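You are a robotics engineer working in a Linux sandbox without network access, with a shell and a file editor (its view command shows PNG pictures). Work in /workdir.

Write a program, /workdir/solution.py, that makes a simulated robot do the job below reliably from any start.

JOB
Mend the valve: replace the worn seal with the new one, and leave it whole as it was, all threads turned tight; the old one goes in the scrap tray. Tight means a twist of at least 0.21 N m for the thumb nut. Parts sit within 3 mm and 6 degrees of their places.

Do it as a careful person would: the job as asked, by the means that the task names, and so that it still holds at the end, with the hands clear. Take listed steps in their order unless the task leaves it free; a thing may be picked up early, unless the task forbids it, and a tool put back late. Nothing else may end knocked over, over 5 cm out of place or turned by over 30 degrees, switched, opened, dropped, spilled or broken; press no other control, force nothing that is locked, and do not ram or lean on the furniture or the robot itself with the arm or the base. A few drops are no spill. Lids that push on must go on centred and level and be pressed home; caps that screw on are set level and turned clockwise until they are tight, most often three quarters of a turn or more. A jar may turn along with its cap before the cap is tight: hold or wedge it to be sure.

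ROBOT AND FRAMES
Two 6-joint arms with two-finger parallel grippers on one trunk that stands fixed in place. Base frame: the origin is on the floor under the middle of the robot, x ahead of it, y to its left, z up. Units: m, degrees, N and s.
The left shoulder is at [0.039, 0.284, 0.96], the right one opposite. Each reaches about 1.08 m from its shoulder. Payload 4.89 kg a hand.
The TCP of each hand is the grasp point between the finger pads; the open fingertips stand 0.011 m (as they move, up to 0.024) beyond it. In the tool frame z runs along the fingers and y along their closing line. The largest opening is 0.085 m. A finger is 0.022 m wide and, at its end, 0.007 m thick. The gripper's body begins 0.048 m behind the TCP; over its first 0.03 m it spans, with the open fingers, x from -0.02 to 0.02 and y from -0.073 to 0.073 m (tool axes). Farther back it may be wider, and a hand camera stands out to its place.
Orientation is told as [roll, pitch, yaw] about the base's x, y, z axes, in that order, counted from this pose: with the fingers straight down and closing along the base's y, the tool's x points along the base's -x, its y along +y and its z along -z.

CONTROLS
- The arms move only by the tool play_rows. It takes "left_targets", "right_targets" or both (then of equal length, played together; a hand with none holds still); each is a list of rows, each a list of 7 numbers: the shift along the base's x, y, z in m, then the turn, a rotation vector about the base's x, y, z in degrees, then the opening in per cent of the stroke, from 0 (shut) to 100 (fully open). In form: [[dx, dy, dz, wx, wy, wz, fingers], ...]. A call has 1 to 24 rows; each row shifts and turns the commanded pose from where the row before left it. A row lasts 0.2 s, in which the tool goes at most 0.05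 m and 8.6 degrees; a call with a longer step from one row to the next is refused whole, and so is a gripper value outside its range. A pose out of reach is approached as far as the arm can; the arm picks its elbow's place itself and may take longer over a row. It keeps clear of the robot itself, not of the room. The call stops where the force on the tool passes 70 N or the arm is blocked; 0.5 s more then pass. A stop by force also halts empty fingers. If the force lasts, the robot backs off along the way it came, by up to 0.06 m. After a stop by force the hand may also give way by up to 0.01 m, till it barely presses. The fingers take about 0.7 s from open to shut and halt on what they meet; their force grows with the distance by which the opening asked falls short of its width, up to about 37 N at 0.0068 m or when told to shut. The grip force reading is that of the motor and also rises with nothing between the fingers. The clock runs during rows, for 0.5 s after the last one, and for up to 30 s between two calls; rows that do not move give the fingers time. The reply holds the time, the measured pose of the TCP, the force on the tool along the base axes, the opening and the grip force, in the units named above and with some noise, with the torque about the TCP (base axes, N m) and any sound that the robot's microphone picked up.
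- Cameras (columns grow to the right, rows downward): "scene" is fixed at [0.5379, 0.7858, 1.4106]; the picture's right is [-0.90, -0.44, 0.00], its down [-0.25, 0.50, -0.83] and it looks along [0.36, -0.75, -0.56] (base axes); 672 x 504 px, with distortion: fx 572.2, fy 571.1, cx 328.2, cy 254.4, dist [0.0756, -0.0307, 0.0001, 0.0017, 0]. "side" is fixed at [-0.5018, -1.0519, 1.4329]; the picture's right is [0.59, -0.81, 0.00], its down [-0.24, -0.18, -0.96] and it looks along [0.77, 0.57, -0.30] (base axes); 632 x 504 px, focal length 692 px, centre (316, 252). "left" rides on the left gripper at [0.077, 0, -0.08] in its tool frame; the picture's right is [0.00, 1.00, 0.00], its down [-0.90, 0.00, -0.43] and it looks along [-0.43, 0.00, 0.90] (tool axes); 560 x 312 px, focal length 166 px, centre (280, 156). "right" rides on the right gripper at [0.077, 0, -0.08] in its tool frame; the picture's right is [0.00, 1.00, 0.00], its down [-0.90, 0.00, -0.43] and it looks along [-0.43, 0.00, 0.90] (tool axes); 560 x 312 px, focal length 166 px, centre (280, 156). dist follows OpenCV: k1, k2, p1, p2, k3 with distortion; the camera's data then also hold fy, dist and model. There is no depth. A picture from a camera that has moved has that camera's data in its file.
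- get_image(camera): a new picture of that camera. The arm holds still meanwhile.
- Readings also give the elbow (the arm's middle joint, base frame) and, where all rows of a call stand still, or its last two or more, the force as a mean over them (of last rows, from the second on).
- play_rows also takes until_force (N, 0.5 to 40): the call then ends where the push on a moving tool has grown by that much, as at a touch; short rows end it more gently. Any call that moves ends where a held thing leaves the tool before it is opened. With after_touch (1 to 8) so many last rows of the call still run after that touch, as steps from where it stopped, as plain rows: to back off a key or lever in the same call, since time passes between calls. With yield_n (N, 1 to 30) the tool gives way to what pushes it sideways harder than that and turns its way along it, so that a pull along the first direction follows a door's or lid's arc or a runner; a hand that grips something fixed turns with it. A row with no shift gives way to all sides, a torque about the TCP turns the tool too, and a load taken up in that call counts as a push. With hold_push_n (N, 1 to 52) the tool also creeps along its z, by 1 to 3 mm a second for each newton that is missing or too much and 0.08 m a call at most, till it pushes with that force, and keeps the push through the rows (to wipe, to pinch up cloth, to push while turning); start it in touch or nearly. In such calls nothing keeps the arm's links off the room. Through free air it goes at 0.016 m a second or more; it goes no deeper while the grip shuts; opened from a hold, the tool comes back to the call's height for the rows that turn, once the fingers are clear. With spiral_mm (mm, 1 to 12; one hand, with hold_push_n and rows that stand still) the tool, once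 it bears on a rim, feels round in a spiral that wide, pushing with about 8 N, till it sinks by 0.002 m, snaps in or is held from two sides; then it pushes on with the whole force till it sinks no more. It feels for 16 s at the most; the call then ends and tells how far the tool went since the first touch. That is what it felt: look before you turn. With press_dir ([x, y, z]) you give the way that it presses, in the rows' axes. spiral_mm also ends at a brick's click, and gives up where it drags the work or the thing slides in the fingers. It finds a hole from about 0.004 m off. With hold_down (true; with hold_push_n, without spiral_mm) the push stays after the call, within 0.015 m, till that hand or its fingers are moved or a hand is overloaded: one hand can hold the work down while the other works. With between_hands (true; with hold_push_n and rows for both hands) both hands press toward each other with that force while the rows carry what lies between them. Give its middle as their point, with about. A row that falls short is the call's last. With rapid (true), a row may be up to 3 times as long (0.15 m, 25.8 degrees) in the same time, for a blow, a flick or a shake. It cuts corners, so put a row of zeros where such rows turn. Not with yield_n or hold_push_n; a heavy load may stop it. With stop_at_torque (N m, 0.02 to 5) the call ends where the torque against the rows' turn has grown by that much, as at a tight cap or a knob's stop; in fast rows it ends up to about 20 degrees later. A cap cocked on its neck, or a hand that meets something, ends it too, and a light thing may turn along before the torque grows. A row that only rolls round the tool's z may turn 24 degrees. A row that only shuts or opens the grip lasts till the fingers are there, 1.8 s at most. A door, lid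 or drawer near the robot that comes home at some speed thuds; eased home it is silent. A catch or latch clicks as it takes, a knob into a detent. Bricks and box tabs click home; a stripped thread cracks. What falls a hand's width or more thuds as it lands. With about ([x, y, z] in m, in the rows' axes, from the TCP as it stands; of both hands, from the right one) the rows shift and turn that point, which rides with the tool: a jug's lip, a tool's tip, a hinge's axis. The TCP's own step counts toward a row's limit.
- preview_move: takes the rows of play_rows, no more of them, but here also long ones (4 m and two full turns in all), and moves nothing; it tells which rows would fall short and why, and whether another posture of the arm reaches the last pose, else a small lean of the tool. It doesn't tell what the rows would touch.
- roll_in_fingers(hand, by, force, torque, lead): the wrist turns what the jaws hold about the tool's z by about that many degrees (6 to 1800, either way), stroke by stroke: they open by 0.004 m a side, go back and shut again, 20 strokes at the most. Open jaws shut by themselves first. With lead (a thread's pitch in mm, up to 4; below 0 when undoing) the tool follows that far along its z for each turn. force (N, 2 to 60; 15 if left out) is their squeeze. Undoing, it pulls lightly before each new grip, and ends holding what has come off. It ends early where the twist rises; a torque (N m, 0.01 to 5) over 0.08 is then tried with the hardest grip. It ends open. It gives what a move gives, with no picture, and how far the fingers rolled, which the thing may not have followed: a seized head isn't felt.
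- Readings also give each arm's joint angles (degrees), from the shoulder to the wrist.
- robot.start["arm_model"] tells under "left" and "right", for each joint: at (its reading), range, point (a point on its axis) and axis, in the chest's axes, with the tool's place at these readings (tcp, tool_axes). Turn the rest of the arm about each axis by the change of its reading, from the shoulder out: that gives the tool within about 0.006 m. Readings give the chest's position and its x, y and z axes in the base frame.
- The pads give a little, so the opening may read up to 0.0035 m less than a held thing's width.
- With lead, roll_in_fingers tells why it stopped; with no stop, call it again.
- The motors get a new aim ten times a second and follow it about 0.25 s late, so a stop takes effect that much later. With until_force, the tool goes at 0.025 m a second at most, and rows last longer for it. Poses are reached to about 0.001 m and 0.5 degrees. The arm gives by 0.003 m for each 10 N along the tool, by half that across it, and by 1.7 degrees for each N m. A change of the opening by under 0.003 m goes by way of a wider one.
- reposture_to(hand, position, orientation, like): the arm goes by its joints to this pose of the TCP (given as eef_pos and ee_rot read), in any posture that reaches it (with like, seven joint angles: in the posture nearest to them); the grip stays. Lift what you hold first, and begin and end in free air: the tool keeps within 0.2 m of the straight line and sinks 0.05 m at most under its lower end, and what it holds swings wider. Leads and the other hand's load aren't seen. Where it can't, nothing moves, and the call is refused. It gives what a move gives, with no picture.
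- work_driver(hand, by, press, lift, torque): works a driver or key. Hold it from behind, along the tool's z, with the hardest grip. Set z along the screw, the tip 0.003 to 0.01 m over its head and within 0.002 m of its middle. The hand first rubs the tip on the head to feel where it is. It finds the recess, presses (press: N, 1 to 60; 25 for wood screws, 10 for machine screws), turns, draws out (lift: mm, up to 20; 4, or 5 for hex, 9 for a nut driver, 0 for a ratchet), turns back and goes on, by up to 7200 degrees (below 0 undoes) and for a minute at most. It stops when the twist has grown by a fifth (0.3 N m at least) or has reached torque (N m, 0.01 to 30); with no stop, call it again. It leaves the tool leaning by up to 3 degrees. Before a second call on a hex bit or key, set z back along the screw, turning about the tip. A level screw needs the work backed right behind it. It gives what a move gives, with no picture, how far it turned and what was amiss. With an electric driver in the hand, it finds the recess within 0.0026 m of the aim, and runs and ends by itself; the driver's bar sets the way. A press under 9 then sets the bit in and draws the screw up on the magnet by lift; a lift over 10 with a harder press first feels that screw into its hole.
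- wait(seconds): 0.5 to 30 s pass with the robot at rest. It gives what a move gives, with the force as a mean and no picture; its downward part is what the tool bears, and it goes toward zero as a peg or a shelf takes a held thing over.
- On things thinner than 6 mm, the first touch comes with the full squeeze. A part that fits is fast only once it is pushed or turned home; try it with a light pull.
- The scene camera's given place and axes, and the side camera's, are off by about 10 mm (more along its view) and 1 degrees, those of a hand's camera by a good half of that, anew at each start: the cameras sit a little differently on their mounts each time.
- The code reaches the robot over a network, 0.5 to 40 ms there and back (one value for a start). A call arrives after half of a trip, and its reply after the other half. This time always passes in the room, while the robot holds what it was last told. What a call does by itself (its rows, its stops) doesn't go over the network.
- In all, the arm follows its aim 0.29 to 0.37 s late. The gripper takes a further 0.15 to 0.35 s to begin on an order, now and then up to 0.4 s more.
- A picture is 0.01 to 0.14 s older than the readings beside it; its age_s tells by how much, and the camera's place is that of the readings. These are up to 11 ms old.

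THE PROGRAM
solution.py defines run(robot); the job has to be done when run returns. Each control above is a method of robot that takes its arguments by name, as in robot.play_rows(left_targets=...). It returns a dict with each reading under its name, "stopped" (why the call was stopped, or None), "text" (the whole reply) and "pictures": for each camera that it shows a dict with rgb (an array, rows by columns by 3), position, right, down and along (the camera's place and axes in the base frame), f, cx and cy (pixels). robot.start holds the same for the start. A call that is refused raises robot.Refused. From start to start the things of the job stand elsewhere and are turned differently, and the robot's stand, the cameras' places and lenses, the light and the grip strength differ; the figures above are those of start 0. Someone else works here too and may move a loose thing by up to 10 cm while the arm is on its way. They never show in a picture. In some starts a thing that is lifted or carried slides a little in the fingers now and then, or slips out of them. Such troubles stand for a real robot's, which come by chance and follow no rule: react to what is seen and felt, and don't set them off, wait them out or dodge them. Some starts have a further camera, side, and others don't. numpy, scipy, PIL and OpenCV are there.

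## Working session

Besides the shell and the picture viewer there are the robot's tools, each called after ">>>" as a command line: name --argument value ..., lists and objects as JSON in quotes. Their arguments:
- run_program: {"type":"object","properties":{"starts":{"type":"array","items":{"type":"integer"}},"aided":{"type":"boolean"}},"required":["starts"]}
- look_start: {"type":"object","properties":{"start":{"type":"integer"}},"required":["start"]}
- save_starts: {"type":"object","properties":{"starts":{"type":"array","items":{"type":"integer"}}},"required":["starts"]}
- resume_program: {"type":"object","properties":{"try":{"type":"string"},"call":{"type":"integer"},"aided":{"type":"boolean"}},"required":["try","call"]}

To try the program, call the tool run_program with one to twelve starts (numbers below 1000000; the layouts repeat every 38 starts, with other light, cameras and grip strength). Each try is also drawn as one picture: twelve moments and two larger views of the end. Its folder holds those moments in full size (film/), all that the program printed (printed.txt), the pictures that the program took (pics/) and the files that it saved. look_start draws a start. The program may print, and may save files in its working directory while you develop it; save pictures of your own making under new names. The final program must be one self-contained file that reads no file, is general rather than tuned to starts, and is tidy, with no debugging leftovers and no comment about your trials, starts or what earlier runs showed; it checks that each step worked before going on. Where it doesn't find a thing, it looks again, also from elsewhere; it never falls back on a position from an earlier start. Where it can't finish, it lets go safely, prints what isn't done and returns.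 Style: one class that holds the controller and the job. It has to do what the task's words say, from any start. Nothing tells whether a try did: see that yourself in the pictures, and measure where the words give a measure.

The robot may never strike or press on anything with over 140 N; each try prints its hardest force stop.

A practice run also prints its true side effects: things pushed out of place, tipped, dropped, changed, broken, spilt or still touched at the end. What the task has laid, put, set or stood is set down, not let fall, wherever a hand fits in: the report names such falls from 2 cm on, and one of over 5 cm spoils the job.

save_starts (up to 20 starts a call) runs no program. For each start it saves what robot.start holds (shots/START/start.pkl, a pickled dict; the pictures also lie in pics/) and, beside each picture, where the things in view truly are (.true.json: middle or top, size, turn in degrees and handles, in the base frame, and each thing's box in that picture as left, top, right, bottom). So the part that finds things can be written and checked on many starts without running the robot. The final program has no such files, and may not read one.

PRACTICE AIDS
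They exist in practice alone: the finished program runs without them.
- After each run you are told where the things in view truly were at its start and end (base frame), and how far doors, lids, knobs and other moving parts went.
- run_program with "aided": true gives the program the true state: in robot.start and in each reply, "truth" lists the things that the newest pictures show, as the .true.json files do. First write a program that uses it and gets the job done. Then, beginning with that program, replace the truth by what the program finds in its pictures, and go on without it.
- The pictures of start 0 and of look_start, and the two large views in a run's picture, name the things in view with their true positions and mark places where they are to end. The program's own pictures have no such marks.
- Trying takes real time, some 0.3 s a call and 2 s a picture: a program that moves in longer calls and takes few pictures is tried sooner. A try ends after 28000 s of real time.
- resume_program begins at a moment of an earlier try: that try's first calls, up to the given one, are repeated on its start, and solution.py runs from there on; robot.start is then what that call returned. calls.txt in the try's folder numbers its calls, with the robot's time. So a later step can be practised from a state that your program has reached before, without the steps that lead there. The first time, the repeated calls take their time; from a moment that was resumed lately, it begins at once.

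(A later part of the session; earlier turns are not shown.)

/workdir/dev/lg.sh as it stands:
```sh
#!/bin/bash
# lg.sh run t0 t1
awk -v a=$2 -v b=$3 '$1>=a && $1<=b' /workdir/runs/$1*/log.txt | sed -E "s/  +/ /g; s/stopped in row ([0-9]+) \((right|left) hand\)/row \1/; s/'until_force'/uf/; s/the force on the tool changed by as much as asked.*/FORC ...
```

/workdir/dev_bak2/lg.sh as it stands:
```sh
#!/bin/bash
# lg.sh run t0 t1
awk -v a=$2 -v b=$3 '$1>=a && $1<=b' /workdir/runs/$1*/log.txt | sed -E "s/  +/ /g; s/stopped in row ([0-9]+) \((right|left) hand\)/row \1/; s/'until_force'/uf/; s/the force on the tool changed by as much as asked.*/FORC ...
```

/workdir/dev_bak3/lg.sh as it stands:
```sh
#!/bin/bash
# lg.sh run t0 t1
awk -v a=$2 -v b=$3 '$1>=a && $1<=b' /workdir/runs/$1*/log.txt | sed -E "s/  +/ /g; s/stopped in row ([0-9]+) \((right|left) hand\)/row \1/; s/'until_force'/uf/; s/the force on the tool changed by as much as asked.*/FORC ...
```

>>> run_program --starts '[6,1]' --aided true

```text
start 6: the program ran to its end; ended at 948 s after 616 calls; force stops 0; side effects: none; picture: runs/016_start6/film.png
truly, at the start (base frame, m): new seal middle [0.874, 0.455, 0.75], turned 40.0 degrees; valve cover middle [0.8, 0.1, 0.854], turned -90.0 degrees; valve handle middle [0.772, 0.1, 0.886], turned -90.0 degrees; thumb nut middle [0.8, 0.18, 0.857], turned -90.0 degrees; thumb nut middle [0.8, 0.02, 0.857], turned -90.0 degrees; scrap tray top [1.09, -0.23, 0.744], turned -90.0 degrees
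truly, at the end (base frame, m): new seal middle [0.8, 0.1, 0.822], turned 31.0 degrees; valve rotor middle [0.8, 0.101, 0.855], turned -90.0 degrees; valve cover middle [0.8, 0.1, 0.854], turned -90.0 degrees; valve handle middle [0.772, 0.101, 0.886], turned -90.0 degrees; thumb nut middle [0.8, 0.18, 0.857], turned 101.0 degrees; thumb nut middle [0.8, 0.02, 0.857], turned 110.0 degrees; worn seal middle [1.083, -0.231, 0.754], turned -90.0 degrees; scrap tray top [1.09, -0.23, 0.744], turned -90.0 degrees
Trouble: the right hand was stopped (stopped in row 1 (right hand): the held thing left the tool; the commanded pose is now the measured one).
The valve is mended.
time 948.3 pictures 60

start 1: the program ran to its end; ended at 982 s after 616 calls; force stops 0; side effects: none; picture: runs/016_start1/film.png
truly, at the start (base frame, m): new seal middle [0.846, 0.307, 0.75], turned -158.0 degrees; valve cover middle [0.75, -0.05, 0.854], turned -90.0 degrees; valve handle middle [0.722, -0.05, 0.886], turned -90.0 degrees; thumb nut middle [0.75, 0.03, 0.857], turned -90.0 degrees; thumb nut middle [0.75, -0.13, 0.857], turned -90.0 degrees; scrap tray top [1.04, -0.38, 0.744], turned -90.0 degrees
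truly, at the end (base frame, m): new seal middle [0.75, -0.051, 0.822], turned -150.0 degrees; valve rotor middle [0.75, -0.05, 0.855], turned -90.0 degrees; valve cover middle [0.751, -0.05, 0.854], turned -90.0 degrees; valve handle middle [0.723, -0.05, 0.886], turned -90.0 degrees; thumb nut middle [0.75, 0.03, 0.857], turned 106.0 degrees; thumb nut middle [0.75, -0.13, 0.857], turned 175.0 degrees; worn seal middle [1.035, -0.379, 0.754], turned -90.0 degrees; scrap tray top [1.04, -0.38, 0.744], turned -90.0 degrees
Trouble: the left hand was stopped (stopped in row 2 (left hand): the held thing left the tool; the commanded pose is now the measured one).
Trouble: the right hand was stopped (stopped in row 3 (right hand): the held thing left the tool; the commanded pose is now the measured one).
Trouble: the right hand was stopped (stopped in row 3 (right hand): the held thing left the tool; the commanded pose is now the measured one).
The valve is mended.
time 982.4 pictures 70
```

```bash
cd /workdir; cp -r dev dev_bak4; for r in 016_start6 016_start1; do echo == $r; grep -v -E " play |LOOK|valve_in" runs/$r/log.txt | grep -v "> " | sed -E 's/  +/ /g; s/\[ /[/g' | cut -c1-170 | grep -E "note|PRINT|measure|tighten|OTHER|NO " | awk '{print}' | head -75; done
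```

```text
== 016_start6
 68.2 reaches NO [-0.9 0. 59.3 0. -2. 0. ]
 73.6 note handle [1.9 0.2 33.3 0. -2. 0.3] truth yaw 0 tilt 2 err [1.1 -0.4 0.8] snap
 89.3 measure_hold handle held [-2. -0.3 -27.7 0.8 16. 0.2] [(0.74, 0.96), 1] truth yaw 0 tilt 7 err [0.2 -0.7 1.8]
 96.3 note handle [-22.6 -281.5 -98.5 -0. -6.3 -0.2] truth yaw -1 tilt 6 err [-3.3 -0.6 2. ] snap
 101.4 note right nut [0.4 -79.7 9. 0. 0. 0. ] truth yaw 0 tilt 0 err [0.6 -0.3 1.5] snap
 209.8 PRINT Trouble: the right hand was stopped (stopped in row 1 (right hand): the held thing left the tool; the commanded pose is now the measured one).
 226.2 note right nut [22.3 -217.1 -100. 0. 0. -0.2] truth yaw -158 tilt 0 err [0.3 -0.7 1.5] snap
 237.7 note left nut [-0.2 79.8 9. 0. 0. 0. ] truth yaw 0 tilt 0 err [-0.2 -0.1 0. ] snap
 344.2 measure_hold left nut held [-0.1 -0.3 -26.7 0. 0.3 -0. ] [(0.96, 0.93), 1] truth yaw -113 tilt 1 err [0.3 -0.2 0.9]
 351.2 note left nut [40.3 220.6 -100. 0. 0. 0.1] truth yaw -113 tilt 0 err [0.3 0.7 0. ] snap
 356.5 reaches NO [0. 0. 35.2 0. 0. 0. ]
 363.0 note cover [0.3 0.2 0. 0. 0. -0. ] truth yaw 0 tilt 0 err [0.5 -0.4 1.5] snap
 380.3 measure_hold cover held [-4.6 -0.4 -37.8 0.2 15.4 0.1] [(0.79, 0.92), 1] truth yaw 0 tilt 0 err [0.3 -0.6 2.2]
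 387.1 note cover [-20.7 -519. -100. 0. 0. -0. ] truth yaw 0 tilt 0 err [0.1 -0.6 1.5] snap
 387.1 reaches NO [0. 0. 60.9 0. 0. 0. ]
 394.2 note rotor [-0.1 -0.2 -23. 0. 0. -0.6] truth yaw 0 tilt 0 err [0. 0.2 1.5] snap
 409.8 measure_hold rotor held [-15.9 -0.5 -84.9 -0.1 17. -0. ] [(0.78, 0.97), 1] truth yaw 0 tilt 0 err [1.7 -0.1 1.5]
 416.6 note rotor [56.1 -380.2 -100. 0. 0. 0.3] truth yaw 0 tilt 0 err [-0. 0.2 1.5] snap
 421.9 reaches NO [0. 0. 1.9 0. 0. 0. ]
 421.9 reaches NO [277.1 -329.4 -63.7 0. -15. 0. ]
 421.9 reaches NO [273.6 -329.4 -63.3 0. -25. 0. ]
 427.5 note worn seal [-0.5 0.1 -28. 0. 0. -0.2] truth yaw 0 tilt 0 err [-0.4 -0.5 1.5] snap
 445.4 measure_hold worn seal held [-9.2 -0.6 -32.9 0.1 35.8 0.2] [(0.78, 0.77), 1] truth yaw 0 tilt 0 err [-0.8 -0. 2. ]
 452.6 note worn seal [282.8 -330.2 -95.9 0.1 0. 0.3] truth yaw 0 tilt 0 err [-0.3 -0.1 1.6] FREE
 467.8 note new seal [73.7 354.2 -100. 0. 0. 10.3] truth yaw 130 tilt 0 err [-0.2 -0.8 0. ] snap
 484.6 measure_hold new seal held [0.3 -0.3 -30. -0. -0.9 -0.1] [(0.66, 0.99), (0.66, -1), (0.65, -1), (0.59, -1), 19] truth yaw 120 tilt 0 err [-0.1 -0.5 0.7]
 497.8 note new seal [-0.6 0.5 -28. 0. 0. 0.3] truth yaw 121 tilt 0 err [0.4 -0.5 0. ] snap
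 503.0 reaches NO [0. 0. 60.9 0. 0. 0. ]
 508.9 note rotor [56.3 -380.4 -100. 0. 0. 0.6] truth yaw 0 tilt 0 err [0.2 -0.1 1.5] snap
 526.6 measure_hold rotor held [-16.4 0. -84.7 0.2 15.4 0. ] [(0.77, 0.97), 1] truth yaw 0 tilt 1 err [-0.1 0. 2.1]
 541.6 note rotor [-0.8 -0. -23. 0. 0. -0.4] truth yaw 0 tilt 0 err [0.4 -0.6 1.5] snap
 541.6 reaches NO [0. 0. 35.2 0. 0. 0. ]
 547.9 note cover [-20.8 -519. -100. 0. 0. 0. ] truth yaw 0 tilt 0 err [-0.1 -0.6 1.5] snap
 568.0 measure_hold cover held [-4.8 -0.5 -37.1 0.1 15.5 -0. ] [(0.78, 0.96), 1] truth yaw 0 tilt 0 err [-0.1 -0.7 2.3]
 588.3 note cover [-0.4 0.6 0. 0. 0. -0.1] truth yaw 0 tilt 0 err [-0.2 0. 1.5] snap
 600.9 note left nut [40.1 220.4 -100. 0. 0. 0. ] truth yaw -113 tilt 0 err [0.1 0.4 0. ] snap
 616.9 measure_hold left nut held [0.5 -0.3 -26.7 0. -0.5 0. ] [(0.95, 0.94), 1] truth yaw -113 tilt 0 err [0.3 0.1 0.3]
 624.2 note left nut [-0.8 80.1 16.2 0.1 0.2 0.2] truth yaw -113 tilt 0 err [-0.7 0.1 1.2] FREE
 744.0 tighten left nut reached 0.38
 749.4 note left nut [-0. 79.8 9. 0. 0. -0. ] truth yaw -169 tilt 0 err [0. -0.2 0. ] snap
 759.7 note right nut [22.6 -217.2 -100. 0. 0. -0. ] truth yaw -158 tilt 0 err [0.6 -0.8 1.5] snap
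 773.3 measure_hold right nut held [1. -0.4 -27. 0. -0.6 0. ] [(0.93, 0.88), 1] truth yaw -157 tilt 0 err [1.4 -0.5 2. ]
 785.9 note right nut [0.5 -79.8 14.7 0.2 -0.1 0.1] truth yaw -157 tilt 0 err [0.6 -0.4 1.3] FREE
 900.7 tighten right nut reached 0.32
 906.1 note right nut [-0.7 -79.7 9. 0. 0. 0. ] truth yaw -160 tilt 0 err [-0.6 -0.3 1.5] snap
 906.1 reaches NO [-0.9 0. 59.3 0. -2. 0. ]
 911.5 note handle [-22.9 -281.7 -98.5 -0. -6.3 -0.1] truth yaw -1 tilt 6 err [-3.7 -0.8 2. ] snap
 925.9 measure_hold handle held [1.7 -0.3 -29.9 0.5 16.5 0.2] [(0.7, 0.99), (0.6, 1.0), (0.59, -1), (0.57, 0.98), 15] truth yaw -1 tilt 2 err [0.4 0.2 1.2]
 943.3 note handle [2.2 1. 33.3 0. -2. 0.2] truth yaw 0 tilt 2 err [1.4 -0.7 0.8] snap
 948.3 PRINT The valve is mended.
 948.3 PRINT time 948.3 pictures 60
== 016_start1
 64.2 note handle [-0.8 0.1 33.3 0. -2. 0. ] truth yaw -0 tilt 2 err [-1.8 -0.1 -0.7] snap
 78.9 measure_hold handle held [1.1 0.1 -25.1 0.1 1.9 0.1] [(0.83, 0.97), 1] truth yaw -0 tilt 7 err [-1. -0.2 -0.8]
 85.9 note handle [-19.5 -278.9 -98.5 0.1 -6.3 1.3] truth yaw -0 tilt 6 err [-1.8 0.8 0.4] snap
 92.8 note right nut [-0.2 -80. 9. 0. 0. -0. ] truth yaw -0 tilt 0 err [-0.1 -0.2 0. ] snap
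 194.3 measure_hold right nut held [0. 0.1 -26.8 -0. 0.5 0. ] [(0.92, 0.92), 1] truth yaw -113 tilt 0 err [0.2 -0.4 0.5]
 201.4 note right nut [41. -219.6 -100. 0. 0. 0. ] truth yaw -113 tilt 0 err [0.3 0.2 0. ] snap
 211.8 note left nut [-0.3 80.1 9. 0. 0. 0. ] truth yaw 0 tilt 0 err [-0.1 -0.2 -0.2] snap
 306.6 PRINT Trouble: the left hand was stopped (stopped in row 2 (left hand): the held thing left the tool; the commanded pose is now the measured one).
 324.7 note left nut [-13.6 362.6 -100. 0. 0. -0.2] truth yaw -107 tilt 0 err [-0.1 0.3 -0.2] snap
 336.2 note cover [0. -0.2 0. 0. 0. 0.1] truth yaw -0 tilt 0 err [-0. -0.4 0. ] snap
 356.7 measure_hold cover held [-1.2 0.1 -37.5 0.2 0.4 -3.9] [(0.85, 0.94), 1] truth yaw -4 tilt 0 err [-0.2 0.6 0.3]
 363.6 note cover [-19.1 -519.4 -100. 0. 0. -0.4] truth yaw -0 tilt 0 err [-0.3 0.3 0. ] snap
 371.1 note rotor [1. 0. -23. 0. 0. -1.4] truth yaw -0 tilt 0 err [0.9 -0.2 0. ] snap
 386.3 measure_hold rotor held [-0.7 -0.3 -85. -0.1 -0.5 0. ] [(0.83, 0.99), (0.68, -1), (0.65, 0.99), 3] truth yaw -0 tilt 0 err [0.3 0.1 -0.5]
 393.5 note rotor [59.7 -380.1 -100. 0. 0. -0.8] truth yaw -0 tilt 0 err [-0.8 -0.2 0. ] snap
 398.0 reaches NO [283.4 -330.2 -66.1 0. 0. 0. ]
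 403.3 note worn seal [-0.2 0.3 -28. 0. 0. -0.6] truth yaw -1 tilt 0 err [-0.2 0.1 0. ] snap
 420.7 measure_hold worn seal held [-3.5 0. -32.5 0.1 14.8 -0.1] [(0.74, 0.82), 1] truth yaw -0 tilt 0 err [-0.3 0.5 1. ]
 427.8 note worn seal [283.6 -329.1 -95.3 -0. -0.1 0.1] truth yaw -0 tilt 0 err [-1. 0.1 0.7] FREE
 444.1 note new seal [95.6 357.3 -100. 0. 0. -8.1] truth yaw -68 tilt 0 err [0.1 -0.1 -0.2] snap
 462.2 measure_hold new seal held [-0.5 0.1 -30.5 -0.3 -1.2 0.2] [(0.67, 0.99), 1] truth yaw -60 tilt 0 err [-0.1 0.1 0.2]
 477.1 note new seal [0.2 -0.7 -28. 0. 0. -0. ] truth yaw -60 tilt 0 err [0.3 0. -0.2] snap
 487.8 note rotor [59.5 -380. -100. 0. 0. -0.1] truth yaw -0 tilt 0 err [-1. -0.1 0. ] snap
 504.3 measure_hold rotor held [-0.6 0.3 -84. 0.2 0.1 -0. ] [(0.74, 0.98), 1] truth yaw -0 tilt 1 err [0.1 0.2 0.2]
 515.7 note rotor [1.8 -0.1 -23. 0. 0. -4.4] truth yaw -0 tilt 0 err [1.7 -0.4 0. ] snap
 521.9 note cover [-18.8 -519.8 -100. 0. 0. -0.3] truth yaw -0 tilt 0 err [0. -0.1 0. ] snap
 539.8 measure_hold cover held [-0.1 0. -35.2 -0. 0.1 -0.2] [(0.84, 0.93), 1] truth yaw -1 tilt 0 err [0.3 -0.4 0.9]
 555.7 note cover [1.2 0.9 0. 0. 0. 0.1] truth yaw -0 tilt 0 err [0.2 0.7 0. ] snap
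 565.0 note left nut [-13.6 362.3 -100. 0. 0. 0. ] truth yaw -107 tilt 0 err [-0.1 0. -0.2] snap
 579.8 measure_hold left nut held [-0.7 -0.2 -27. 0. -0.1 0. ] [(0.89, 0.93), 1] truth yaw -113 tilt 0 err [0.3 -0.2 -0.2]
 587.6 note left nut [-0.6 79.7 14.8 -0.2 0.3 -0. ] truth yaw -113 tilt 0 err [-0.4 -0.6 -0.4] FREE
 702.5 tighten left nut reached 0.31
 706.5 note left nut [-0. 80.3 9. 0. 0. 0. ] truth yaw -164 tilt 0 err [0.2 -0. -0.2] snap
 718.0 note right nut [40.9 -220. -100. 0. 0. 0. ] truth yaw -113 tilt 0 err [0.2 -0.2 0. ] snap
 730.6 PRINT Trouble: the right hand was stopped (stopped in row 3 (right hand): the held thing left the tool; the commanded pose is now the measured one).
 749.8 note right nut [1.6 -201.6 -100. 0. 0. -0. ] truth yaw -85 tilt 0 err [-0.1 0.1 0. ] snap
 757.0 note right nut [1.4 -201.7 -100. 0. 0. 0. ] truth yaw -85 tilt 0 err [-0.3 0.1 0. ] snap
 769.1 measure_hold right nut held [-0.2 0.1 -26.3 0.1 0.3 -0. ] [(0.88, 0.92), 1] truth yaw -86 tilt 1 err [0.5 -0.1 0.3]
 793.0 note right nut [0.3 -79.9 13.6 0. -0. -4.4] truth yaw -83 tilt 0 err [0.4 -0.1 -1.4] FREE
 905.3 tighten right nut reached 0.37
 909.5 note right nut [-0.2 -80. 9. 0. 0. 0. ] truth yaw -95 tilt 0 err [-0.2 -0.3 0. ] snap
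 914.9 note handle [-18.6 -279.2 -98.5 0. -6.3 0.1] truth yaw -0 tilt 6 err [-0.9 0.5 0.4] snap
 925.8 PRINT Trouble: the right hand was stopped (stopped in row 3 (right hand): the held thing left the tool; the commanded pose is now the measured one).
 943.8 note handle [5.5 -204.5 -98.5 0.5 -6.3 9.4] truth yaw 9 tilt 6 err [-0.6 -0.4 0.4] snap
 950.7 note handle [5.5 -204.6 -98.5 0.6 -6.3 10.3] truth yaw 9 tilt 6 err [-0.5 -0.5 0.4] snap
 962.8 measure_hold handle held [-0.2 0.1 -26.4 0. 2.3 -0.2] [(0.78, 0.99), 1] truth yaw -0 tilt 2 err [-1.3 0.2 -0.9]
 978.1 note handle [1.1 0.3 33.3 -0. -2. -0. ] truth yaw -0 tilt 2 err [-0.9 0. -0.7] snap
 982.4 PRINT The valve is mended.
 982.4 PRINT time 982.4 pictures 70
```

View /workdir/runs/016_start1/film.png

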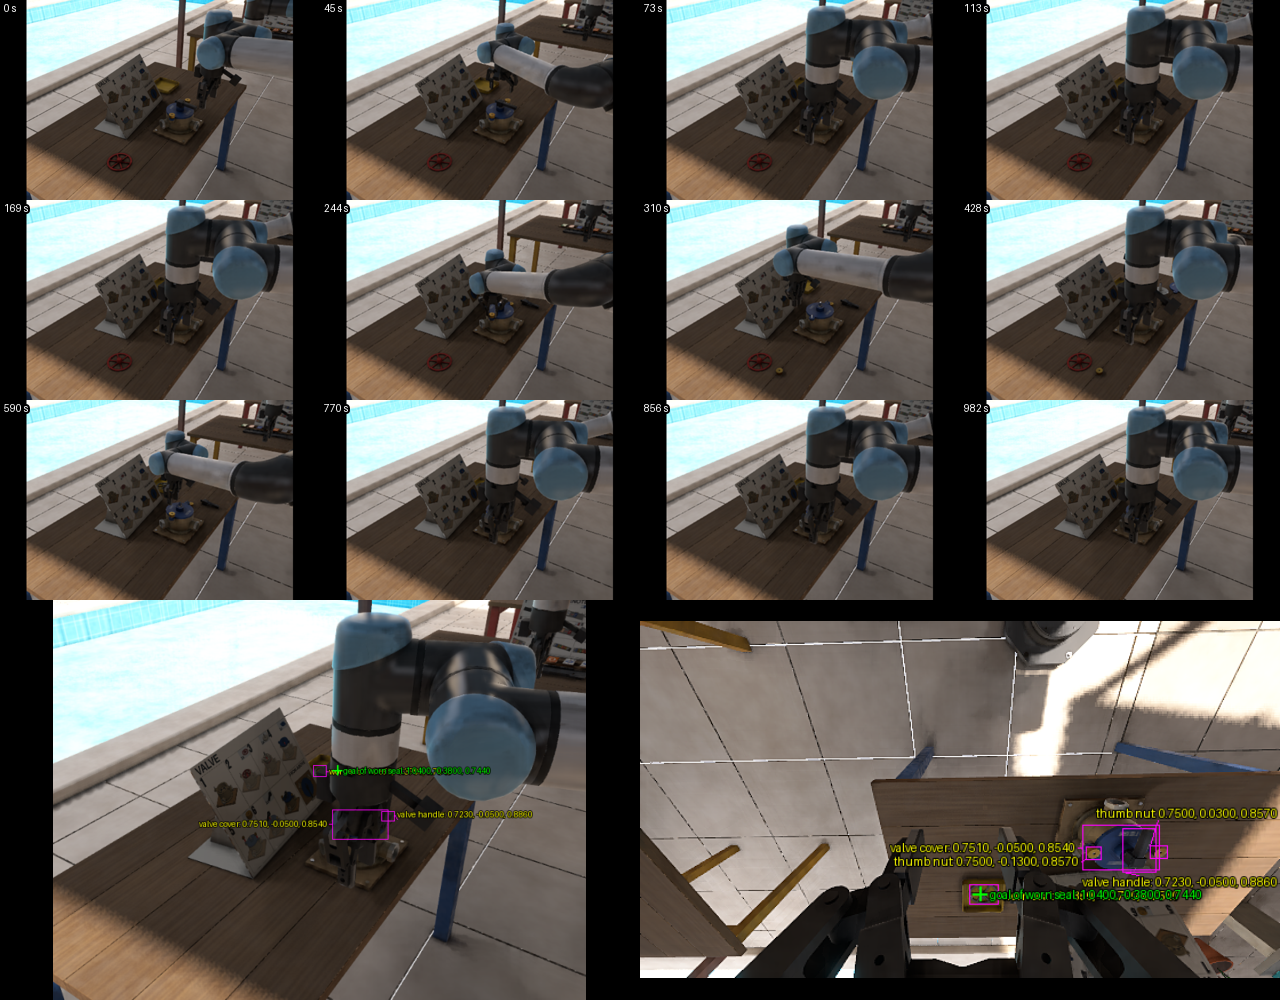

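```bash
cd /workdir; dev/lg.sh 016_start1 300 326 170 | grep -v LOOK; echo; dev/lg.sh 016_start1 724 731 170;echo; dev/lg.sh 016_start1 765 794 170; echo; dev/lg.sh 016_start1 920 926 170; echo; dev/lg.sh 016_start6 203 210 170
```

```text
 300.9 play 6 {uf: 6} l [-1.2 79.4 62.4 -0. 0.2 120.4] F[0.4,-0.6,-1.2] T[0.03,-0.01,0.04] op 26.7/45 
 300.9 > set_down left nut 
 301.8 play 1 l [-1.2 79.4 96.7 -0. 0.2 120.4] F[-0.1,-0.4,-0.5] T[0.02,0.02,-0.01] op 26.7/46 
 305.9 play 17 l [0.8 210.2 95.4 0. 0. 0.5] F[-0.1,-0.7,0.4] T[-0.05,0.01,0.0] op 0.0/36 ['heard: thud']
 306.6 play 4 l [0.6 210. 95.1 0. 0. 0.6] F[-0.2,0.4,-0.3] T[0.02,0.0,0.01] op 0.0/36 STOP row 2: the held thing left the tool; the commanded pose is now the measured one
 306.6 PRINT Trouble: the left hand was stopped (row 2: the held thing left the tool; the commanded pose is now the measured one).
 306.6 > release left nut
 307.9 play 1 l [0.7 210.1 95. 0. 0. 0.6] F[0.5,0.6,0.4] T[0.01,0.01,0.01] op 20.0/0 
 309.7 play 6 l [1.6 211.8 169.9 0. 0. 0.6] F[0.4,0.8,0.6] T[0.0,0.04,0.01] op 20.0/0 
 309.7 > take_off left nut
 309.7 > search left nut
 310.8 play 2 l [1.2 208.9 119.2 0. 0. 0.1] F[0.4,0.8,0.8] T[-0.01,-0.02,0.0] op 20.0/0 
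 312.2 play 1 l [0.9 209.4 119.2 0. 0. 0.1] F[-0.6,0.0,-0.2] T[0.04,0.04,-0.05] op 85.3/0 
 312.2 recognise yellow [-13.2 363.1 -100.2 0.2 -1. 0.5] {0: (0.82,0.9),2: (0.7,0.93),1: (0.64,0.97)} n224 3.4s
 312.2 > inspect left nut 
 318.2 play 5 l [-15.6 343.8 111.1 0.1 0.1 34.9] F[1.0,-0.5,-0.7] T[-0.01,-0.03,0.01] op 85.3/0 
 319.5 play 3 l [-13.4 342.4 9.4 -0. -0.2 34.8] F[0.5,-0.3,0.3] T[-0.01,-0.01,-0.01] op 85.3/0 
 320.8 play 3 l [-12. 341.3 111.6 -0. -0.2 34.8] F[0.4,0.4,0.1] T[0.04,-0.03,0.01] op 85.3/0 
 323.4 play 10 l [-13. 384.1 108.8 -0.1 0. -34.8] F[0.9,0.6,0.4] T[0.02,0.02,-0.03] op 85.3/0 
 324.7 play 3 l [-11.7 382.3 9.2 0.1 0.1 -34.8] F[0.1,0.3,-0.3] T[0.01,0.02,0.01] op 85.3/0 
 324.7 recognise yellow [-13.7 362.7 -100. 0.3 0.6 -0.1] {0: (0.88,0.92),2: (0.65,0.88),1: (0.54,0.9)} n43 1.1s
 324.7 note left nut [-13.6 362.6 -100. 0. 0. -0.2] truth yaw -107 tilt 0 err [-0.1 0.3 -0.2] snap
 324.7 > take_off cover

 724.3 play 1 r [40.1 -220. -72.9 0.1 0.1 0. ] F[0.9,-0.3,-0.4] T[-0.03,0.0,-0.03] op 48.3/0 
 725.2 play 1 r [41.5 -220.4 -73. -0.3 -0.2 0. ] F[-0.2,-0.8,0.3] T[0.0,0.0,0.01] op 48.3/0 
 725.2 LOOK 53
 725.2 recognise yellow [40.8 -220.1 -99.8 -0. 0.1 -0. ] {0: (0.85,0.89)} n1 0.0s
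 726.7 play 1 r [41.4 -220.3 -72.8 -0.3 -0.2 0. ] F[-0.1,-1.2,0.5] T[0.04,0.01,0.01] op 26.6/46 
 727.7 play 2 {uf: 20} r [41.5 -220.2 -63. 0.1 0.1 0. ] F[0.5,-0.2,-0.4] T[0.01,0.01,0.0] op 26.6/45 
 727.7 > insert right nut 
 728.6 play 1 r [40.8 -221.6 -26.5 0.1 0.1 0. ] F[0.2,-0.7,-0.8] T[0.01,0.0,0.01] op 26.6/46 
 729.7 play 2 r [-0.6 -209. -27.2 0.1 0. 0. ] F[-0.5,-0.9,0.0] T[0.03,-0.04,0.01] op 7.5/2 
 730.6 play 4 r [0.1 -210.1 -8.2 0.1 0.2 0. ] F[0.3,-0.6,-1.1] T[0.08,0.05,0.03] op 0.0/32 STOP row 3: the held thing left the tool; the commanded pose is now the measure
 730.6 PRINT Trouble: the right hand was stopped (row 3: the held thing left the tool; the commanded pose is now the measured one).
 730.6 > release right nut

 765.1 play 3 {uf: 20} r [1.3 -201.5 -61.8 -0.2 -0.1 -0.2] F[0.2,-0.7,-0.3] T[-0.03,0.0,0.0] op 28.7/46 
 765.1 > insert right nut 
 766.6 play 4 r [1.5 -200.8 96.4 -0.2 -0.1 -0.2] F[-0.4,-0.3,-0.1] T[0.03,0.02,-0.02] op 28.7/46 
 768.2 play 4 r [-1. -81.5 96.3 -0. 0.2 0.2] F[0.8,0.5,-0.8] T[-0.02,-0.03,0.0] op 28.7/46 
 769.1 play 1 r [-0.5 -81.1 64.6 0.3 -0.2 -0.3] F[0.5,-0.6,-1.0] T[0.0,-0.01,0.01] op 28.7/46 
 769.1 LOOK 59
 769.1 measure_hold right nut held [-0.2 0.1 -26.3 0.1 0.3 -0. ] [(0.88,0.92),1] truth yaw -86 tilt 1 err [0.5 -0.1 0.3]
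 770.0 play 1 r [0.7 -80.6 52.3 -0.4 -0.1 0.2] F[-0.9,-0.2,-0.3] T[0.04,-0.06,0.03] op 28.7/46 
 771.4 play 3 {uf: 4} r [0.1 -79.4 48.1 -0.3 -0.4 0.2] F[0.5,-1.3,-1.4] T[0.01,0.0,0.03] op 28.7/46 STOP row 3: the force on the tool changed by as much as was asked; the
 789.5 play 3 {'hold_push_n': 6,'spiral_mm': 3,'press_dir': [0,0,-1]} r [-0.3 -80.1 39.8 -0.1 -0.4 -4.4] F[9.3,3.5,-1.3] T[0.06,-0.09,-0.29] op 28.3/46 ['the right tool w
 789.5 > release right nut
 791.1 play 1 r [-0.2 -80. 39.8 -0.1 -0.4 -4.4] F[-0.1,0.4,0.1] T[-0.03,0.02,-0.01] op 48.2/0 
 793.0 play 6 r [-2.3 -80.9 115.2 -0.4 0. -3.9] F[-0.7,0.0,-0.5] T[-0.02,0.03,0.01] op 48.2/0 
 793.0 LOOK 60
 793.0 recognise yellow [0.3 -79.9 13.6 0. -0. -4.4] {0: (0.85,0.92)} n1 0.0s
 793.0 note right nut [0.3 -79.9 13.6 0. -0. -4.4] truth yaw -83 tilt 0 err [0.4 -0.1 -1.4] FREE
 793.0 > screw_down right nut
 793.9 play 1 r [-2.3 -80.6 115.1 -0.4 0. -3.9] F[-0.4,0.3,-0.7] T[0.03,0.0,0.03] op 48.2/0 

 921.6 play 1 r [-21.7 -279.3 -72.9 -0.2 -6.8 0.1] F[0.5,0.1,0.6] T[0.05,0.04,0.02] op 27.9/46 
 922.9 play 3 {uf: 20} r [-21.2 -278.1 -62.5 0. -6. 0.1] F[-0.5,0.0,0.2] T[0.0,0.0,0.0] op 27.9/45 
 922.9 > insert handle 
 923.8 play 1 r [-20.8 -279.3 -30.6 0. -6. 0. ] F[0.4,0.1,-0.2] T[0.05,0.01,-0.01] op 27.9/46 
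 924.8 play 2 r [-1. -209.6 -30.1 0. -2.3 0. ] F[0.0,-0.3,0.0] T[-0.02,0.0,0.01] op 2.1/2 
 925.8 play 4 r [0.2 -211.2 -17.9 0.1 -2.2 0. ] F[0.2,0.4,0.3] T[0.04,0.02,0.02] op 0.0/37 STOP row 3: the held thing left the tool; the commanded pose is now the measure
 925.8 PRINT Trouble: the right hand was stopped (row 3: the held thing left the tool; the commanded pose is now the measured one).
 925.8 > release handle

 206.3 play 22 r [-0.1 -207.3 95.7 -0. 0.1 0.3] F[0.7,0.0,-0.6] T[0.03,-0.02,0.01] op 26.7/40 
 207.8 play 4 r [-1.6 -208.7 -27. 0. 0.2 -0.2] F[0.3,-0.2,-0.5] T[-0.03,-0.01,-0.01] op 26.7/40 
 208.9 play 2 r [40.8 -220.1 -27.7 -0.1 0.2 -0.2] F[-0.7,-0.5,-0.2] T[-0.03,0.02,0.01] op 0.0/12 
 209.8 play 1 r [40.7 -220.2 -28.2 -0.2 0. -0.2] F[0.2,0.3,0.1] T[-0.01,-0.03,-0.02] op 0.0/30 STOP row 1: the held thing left the tool; the commanded pose is now the mea
 209.8 PRINT Trouble: the right hand was stopped (row 1: the held thing left the tool; the commanded pose is now the measured one).
 209.8 > release right nut
```

```bash
cd /workdir; grep -h -B2 -A0 "spiral_mm" runs/016_*/log.txt | sed -E "s/  +/ /g; s/\{'hold.*\}/SPIRAL/; s/STOP stopped in row/STOP/; s/the commanded pose is now the measured one//" | cut -c1-290; dev/lg.sh 016_start6 565 586 150;  dev/lg.sh 016_start6 925 942 150
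```

```text
 545.8 play 3 {'until_force': 4} r [ 1.8 0.5 69.6 0. -0.1 0.2] F[0.0, 0.5, -1.0] T[-0.01, -0.04, -0.04] op 40.2/46 
 546.9 play 3 {'until_force': 4} r [ 1.8 0.5 69.6 -0.1 -0.1 0.2] F[0.4, 0.5, 0.8] T[-0.01, 0.0, -0.01] op 40.2/46 STOP 3 (right hand): the force on the tool changed by as much as was asked; the commanded pose now lies on the row's line, as far along as t 
 552.6 play 3 SPIRAL r [ 1.3 0.5 35.4 0. 0. 0.2] F[0.2, -1.2, 0.4] T[-0.13, 0.09, 0.07] op 40.2/46 STOP 3 (right hand): it sank and bears again, or is held from two sides;  ['the right tool went since the first touch: [-0.0007, 0.0003, -0.034]']
--
 770.0 play 1 r [ 0.7 -80.6 52.3 -0.4 -0.1 0.2] F[-0.9, -0.2, -0.3] T[0.04, -0.06, 0.03] op 28.7/46 
 771.4 play 3 {'until_force': 4} r [ 0.1 -79.4 48.1 -0.3 -0.4 0.2] F[0.5, -1.3, -1.4] T[0.01, 0.0, 0.03] op 28.7/46 STOP 3 (right hand): the force on the tool changed by as much as was asked; the commanded pose now lies on the row's line, as far along as t 
 789.5 play 3 SPIRAL r [ -0.3 -80.1 39.8 -0.1 -0.4 -4.4] F[9.3, 3.5, -1.3] T[0.06, -0.09, -0.29] op 28.3/46 ['the right tool went since the first touch: [-0.0004, -0.0001, -0.0015]']
--
 967.5 play 3 {'until_force': 4} r [-1.7 0.3 67.1 -0.3 -4.1 0.1] F[2.1, 1.6, 0.2] T[0.0, -0.05, -0.02] op 28.1/45 
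 968.9 play 3 {'until_force': 4} r [-1.4 0.2 64. -0.2 -4. 0. ] F[1.1, 0.1, 0.4] T[0.02, 0.08, -0.03] op 28.1/46 STOP 3 (right hand): the force on the tool changed by as much as was asked; the commanded pose now lies on the row's line, as far along as t 
 975.0 play 3 SPIRAL r [-1.3 0. 60.3 0.2 -3.4 0. ] F[1.4, 0.6, 1.4] T[0.0, 0.09, -0.04] op 28.1/46 STOP 3 (right hand): it sank and bears again, or is held from two sides;  ['the right tool went since the first touch: [0.0003, -0.0003, -0.0033]']
--
 485.9 play 1 l [ 0.1 0.2 33.4 0.1 0.7 0. ] F[0.5, 0.2, -0.5] T[-0.02, 0.01, -0.01] op 21.6/41 
 487.3 play 3 {'until_force': 4} l [ 0.7 0.5 28.8 -0. 0.8 0. ] F[-0.6, -0.1, -0.4] T[-0.03, 0.0, -0.04] op 21.6/40 STOP 3 (left hand): the force on the tool changed by as much as was asked; the commanded pose now lies on the row's line, as far along as th 
 494.6 play 3 SPIRAL l [-1.1 0.6 2.1 -0. 0.4 0.3] F[0.1, -0.8, 1.2] T[-0.04, 0.02, 0.03] op 21.6/40 STOP 3 (left hand): it sank and bears again, or is held from two sides;  ['the left tool went since the first touch: [-0.0016, 0.0001, 0.0]']
--
 777.5 play 4 {'until_force': 4} r [ -1.4 -79.8 50. 0.4 0.7 0. ] F[-0.5, -0.6, -0.9] T[0.02, 0.07, 0.0] op 26.6/41 
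 778.6 play 4 {'until_force': 4} r [ -1.5 -79.8 50. 0.4 0.7 0. ] F[1.0, -0.4, 0.8] T[0.02, 0.01, 0.0] op 26.6/40 STOP 3 (right hand): the force on the tool changed by as much as was asked; the commanded pose now lies on the row's line, as far along as t 
 782.7 play 3 SPIRAL r [ -0. -79.4 42. 0.2 0.4 0. ] F[0.2, -0.3, 0.4] T[-0.01, 0.05, -0.01] op 26.6/41 STOP 3 (right hand): it sank and bears again, or is held from two sides;  ['the right tool went since the first touch: [0.0016, 0.0005, -0.008]']
--
 930.7 play 4 {'until_force': 4} r [-10.4 0.7 72.4 -0.9 -18.5 -0.3] F[0.5, 0.6, -1.3] T[0.0, 0.0, 0.02] op 28.1/41 
 932.3 play 3 {'until_force': 4} r [-11.3 0.5 68.3 -0.4 -19. 0.2] F[0.4, 0.9, -1.0] T[-0.01, 0.0, 0.01] op 28.1/41 STOP 3 (right hand): the force on the tool changed by as much as was asked; the commanded pose now lies on the row's line, as far along as t 
 939.9 play 3 SPIRAL r [ -9.2 2.1 62.4 -0.8 -17.9 0.2] F[-0.5, -2.2, 1.4] T[0.03, 0.05, 0.02] op 28.1/41 STOP 3 (right hand): it sank and bears again, or is held from two sides;  ['the right tool went since the first touch: [0.0017, 0.0016, -0.003]']
 565.2 play 4 r [-2. -210.8 107.9 -0.1 -15. -0.1] F[-0.4,-0.7,-1.6] T[0.01,0.03,-0.01] op 39.8/41 
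 567.1 play 6 r [-7.1 -0.1 106.6 -0.2 -15. -0.1] F[-0.7,0.7,-2.3] T[0.0,0.02,0.01] op 39.8/40 
 568.0 play 1 r [-5.2 -0.5 102.8 -0.1 -15. -0.2] F[0.0,1.4,-0.9] T[0.01,0.01,0.0] op 39.8/40 
 568.0 LOOK 45
 568.0 measure_hold cover held [-4.8 -0.5 -37.1 0.1 15.5 -0. ] [(0.78,0.96),1] truth yaw 0 tilt 0 err [-0.1 -0.7 2.3]
 568.9 play 1 r [-7.5 0.9 91.9 0.2 -15.5 0.3] F[0.6,-0.5,-1.8] T[0.01,-0.01,0.0] op 39.8/40 
 569.8 play 1 r [-5.2 0.5 91.5 0.1 -15.5 0.3] F[0.8,0.3,-1.2] T[0.0,-0.01,0.01] op 39.8/40 
 570.7 play 1 r [-6.4 -0.2 92.3 -0.4 -15.4 -0.1] F[-1.1,0.1,-1.7] T[0.03,0.05,0.0] op 39.8/40 
 572.0 play 3 {uf: 4} r [-5.8 0.6 87.1 0.1 -15.5 -0.2] F[-0.1,-0.7,-1.9] T[0.02,0.03,-0.01] op 39.8/40 
 573.3 play 3 {uf: 4} r [-5.8 0.7 82.8 0.1 -15.5 0.3] F[0.8,0.0,-1.9] T[0.03,0.0,0.04] op 39.8/41 
 574.6 play 3 {uf: 4} r [-6.1 -0.2 77.6 -0.1 -16. -0.2] F[0.3,-0.1,-1.1] T[0.01,0.03,0.0] op 39.8/41 
 575.9 play 3 {uf: 4} r [-6. 1.1 70.7 -0.4 -15.3 -0.1] F[0.6,0.7,-1.6] T[0.03,0.0,-0.01] op 39.8/41 
 577.0 play 2 {uf: 4} r [-6.2 0.2 67.8 0.1 -15.4 0.3] F[-0.3,0.1,-2.1] T[0.04,0.03,-0.02] op 39.8/41 
 578.2 play 3 {uf: 4} r [-5. 0.1 62.6 0.1 -15.4 0.3] F[-0.4,0.3,-1.7] T[-0.01,0.0,-0.01] op 39.8/41 
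 579.5 play 3 {uf: 4} r [-5.7 0.5 55.7 0.1 -15.4 -0.2] F[0.2,-0.4,-1.4] T[0.02,-0.04,0.03] op 39.8/40 
 580.6 play 2 {uf: 4} r [-5.7 1.2 51.8 -0.1 -15.9 -0.2] F[0.2,-0.3,-2.1] T[0.02,-0.02,-0.02] op 39.8/40 
 581.9 play 3 {uf: 4} r [-5. 0.6 48.8 -0.2 -15.3 0.2] F[-0.3,0.9,-0.9] T[-0.01,0.0,0.0] op 39.8/41 
 583.4 play 4 {uf: 4} r [-4.9 -0.2 40.8 -0.4 -15.7 0.2] F[-0.2,1.0,-2.2] T[0.05,0.05,0.02] op 39.8/41 
 585.0 play 4 {uf: 4} r [-5.3 0.9 37.4 -0. -15.8 -0.2] F[-1.0,-0.5,0.3] T[0.06,-0.13,-0.02] op 39.8/41 STOP row 4: the force on the tool changed by as
 585.0 > release cover
 925.0 play 6 r [-6.5 0.7 98.5 0.1 -17.2 0.1] F[0.1,0.3,-0.9] T[0.01,0.0,-0.01] op 28.1/41 
 925.9 play 1 r [-7.1 -1.5 93.9 0.2 -16.7 -0.4] F[0.0,0.6,0.0] T[0.01,-0.01,0.03] op 28.1/41 
 925.9 LOOK 59
 925.9 measure_hold handle held [1.7 -0.3 -29.9 0.5 16.5 0.2] [(0.7,0.99),(0.6,1.0),(0.59,-1),(0.57,0.98),15] truth yaw -1 tilt 2 err [0.4 0.2 1.2]
 927.0 play 1 r [-10.8 0.9 84.4 -0.9 -18.5 -0.3] F[-0.4,-0.2,-0.2] T[-0.03,0.01,-0.02] op 28.1/41 
 927.9 play 1 r [-11. 0.1 83.3 -0.4 -18.6 0.2] F[0.1,-0.7,-0.4] T[0.04,0.01,0.01] op 28.1/41 
 929.2 play 3 {uf: 4} r [-11.1 0.2 79.2 -0.4 -18.6 -0.3] F[-0.2,0.0,-0.7] T[0.01,0.0,0.0] op 28.1/41 
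 930.7 play 4 {uf: 4} r [-10.4 0.7 72.4 -0.9 -18.5 -0.3] F[0.5,0.6,-1.3] T[0.0,0.0,0.02] op 28.1/41 
 932.3 play 3 {uf: 4} r [-11.3 0.5 68.3 -0.4 -19. 0.2] F[0.4,0.9,-1.0] T[-0.01,0.0,0.01] op 28.1/41 STOP row 3: the force on the tool changed by as mu
 939.9 play 3 {'hold_push_n': 6,'spiral_mm': 3,'press_dir': [0,0,-1]} r [-9.2 2.1 62.4 -0.8 -17.9 0.2] F[-0.5,-2.2,1.4] T[0.03,0.05,0.02] op 28.1/41 S
 939.9 > release handle
 941.4 play 1 r [-9.2 2. 62.3 -0.8 -17.8 0.2] F[-0.4,-0.3,-1.2] T[0.0,0.0,-0.01] op 48.3/0 
```

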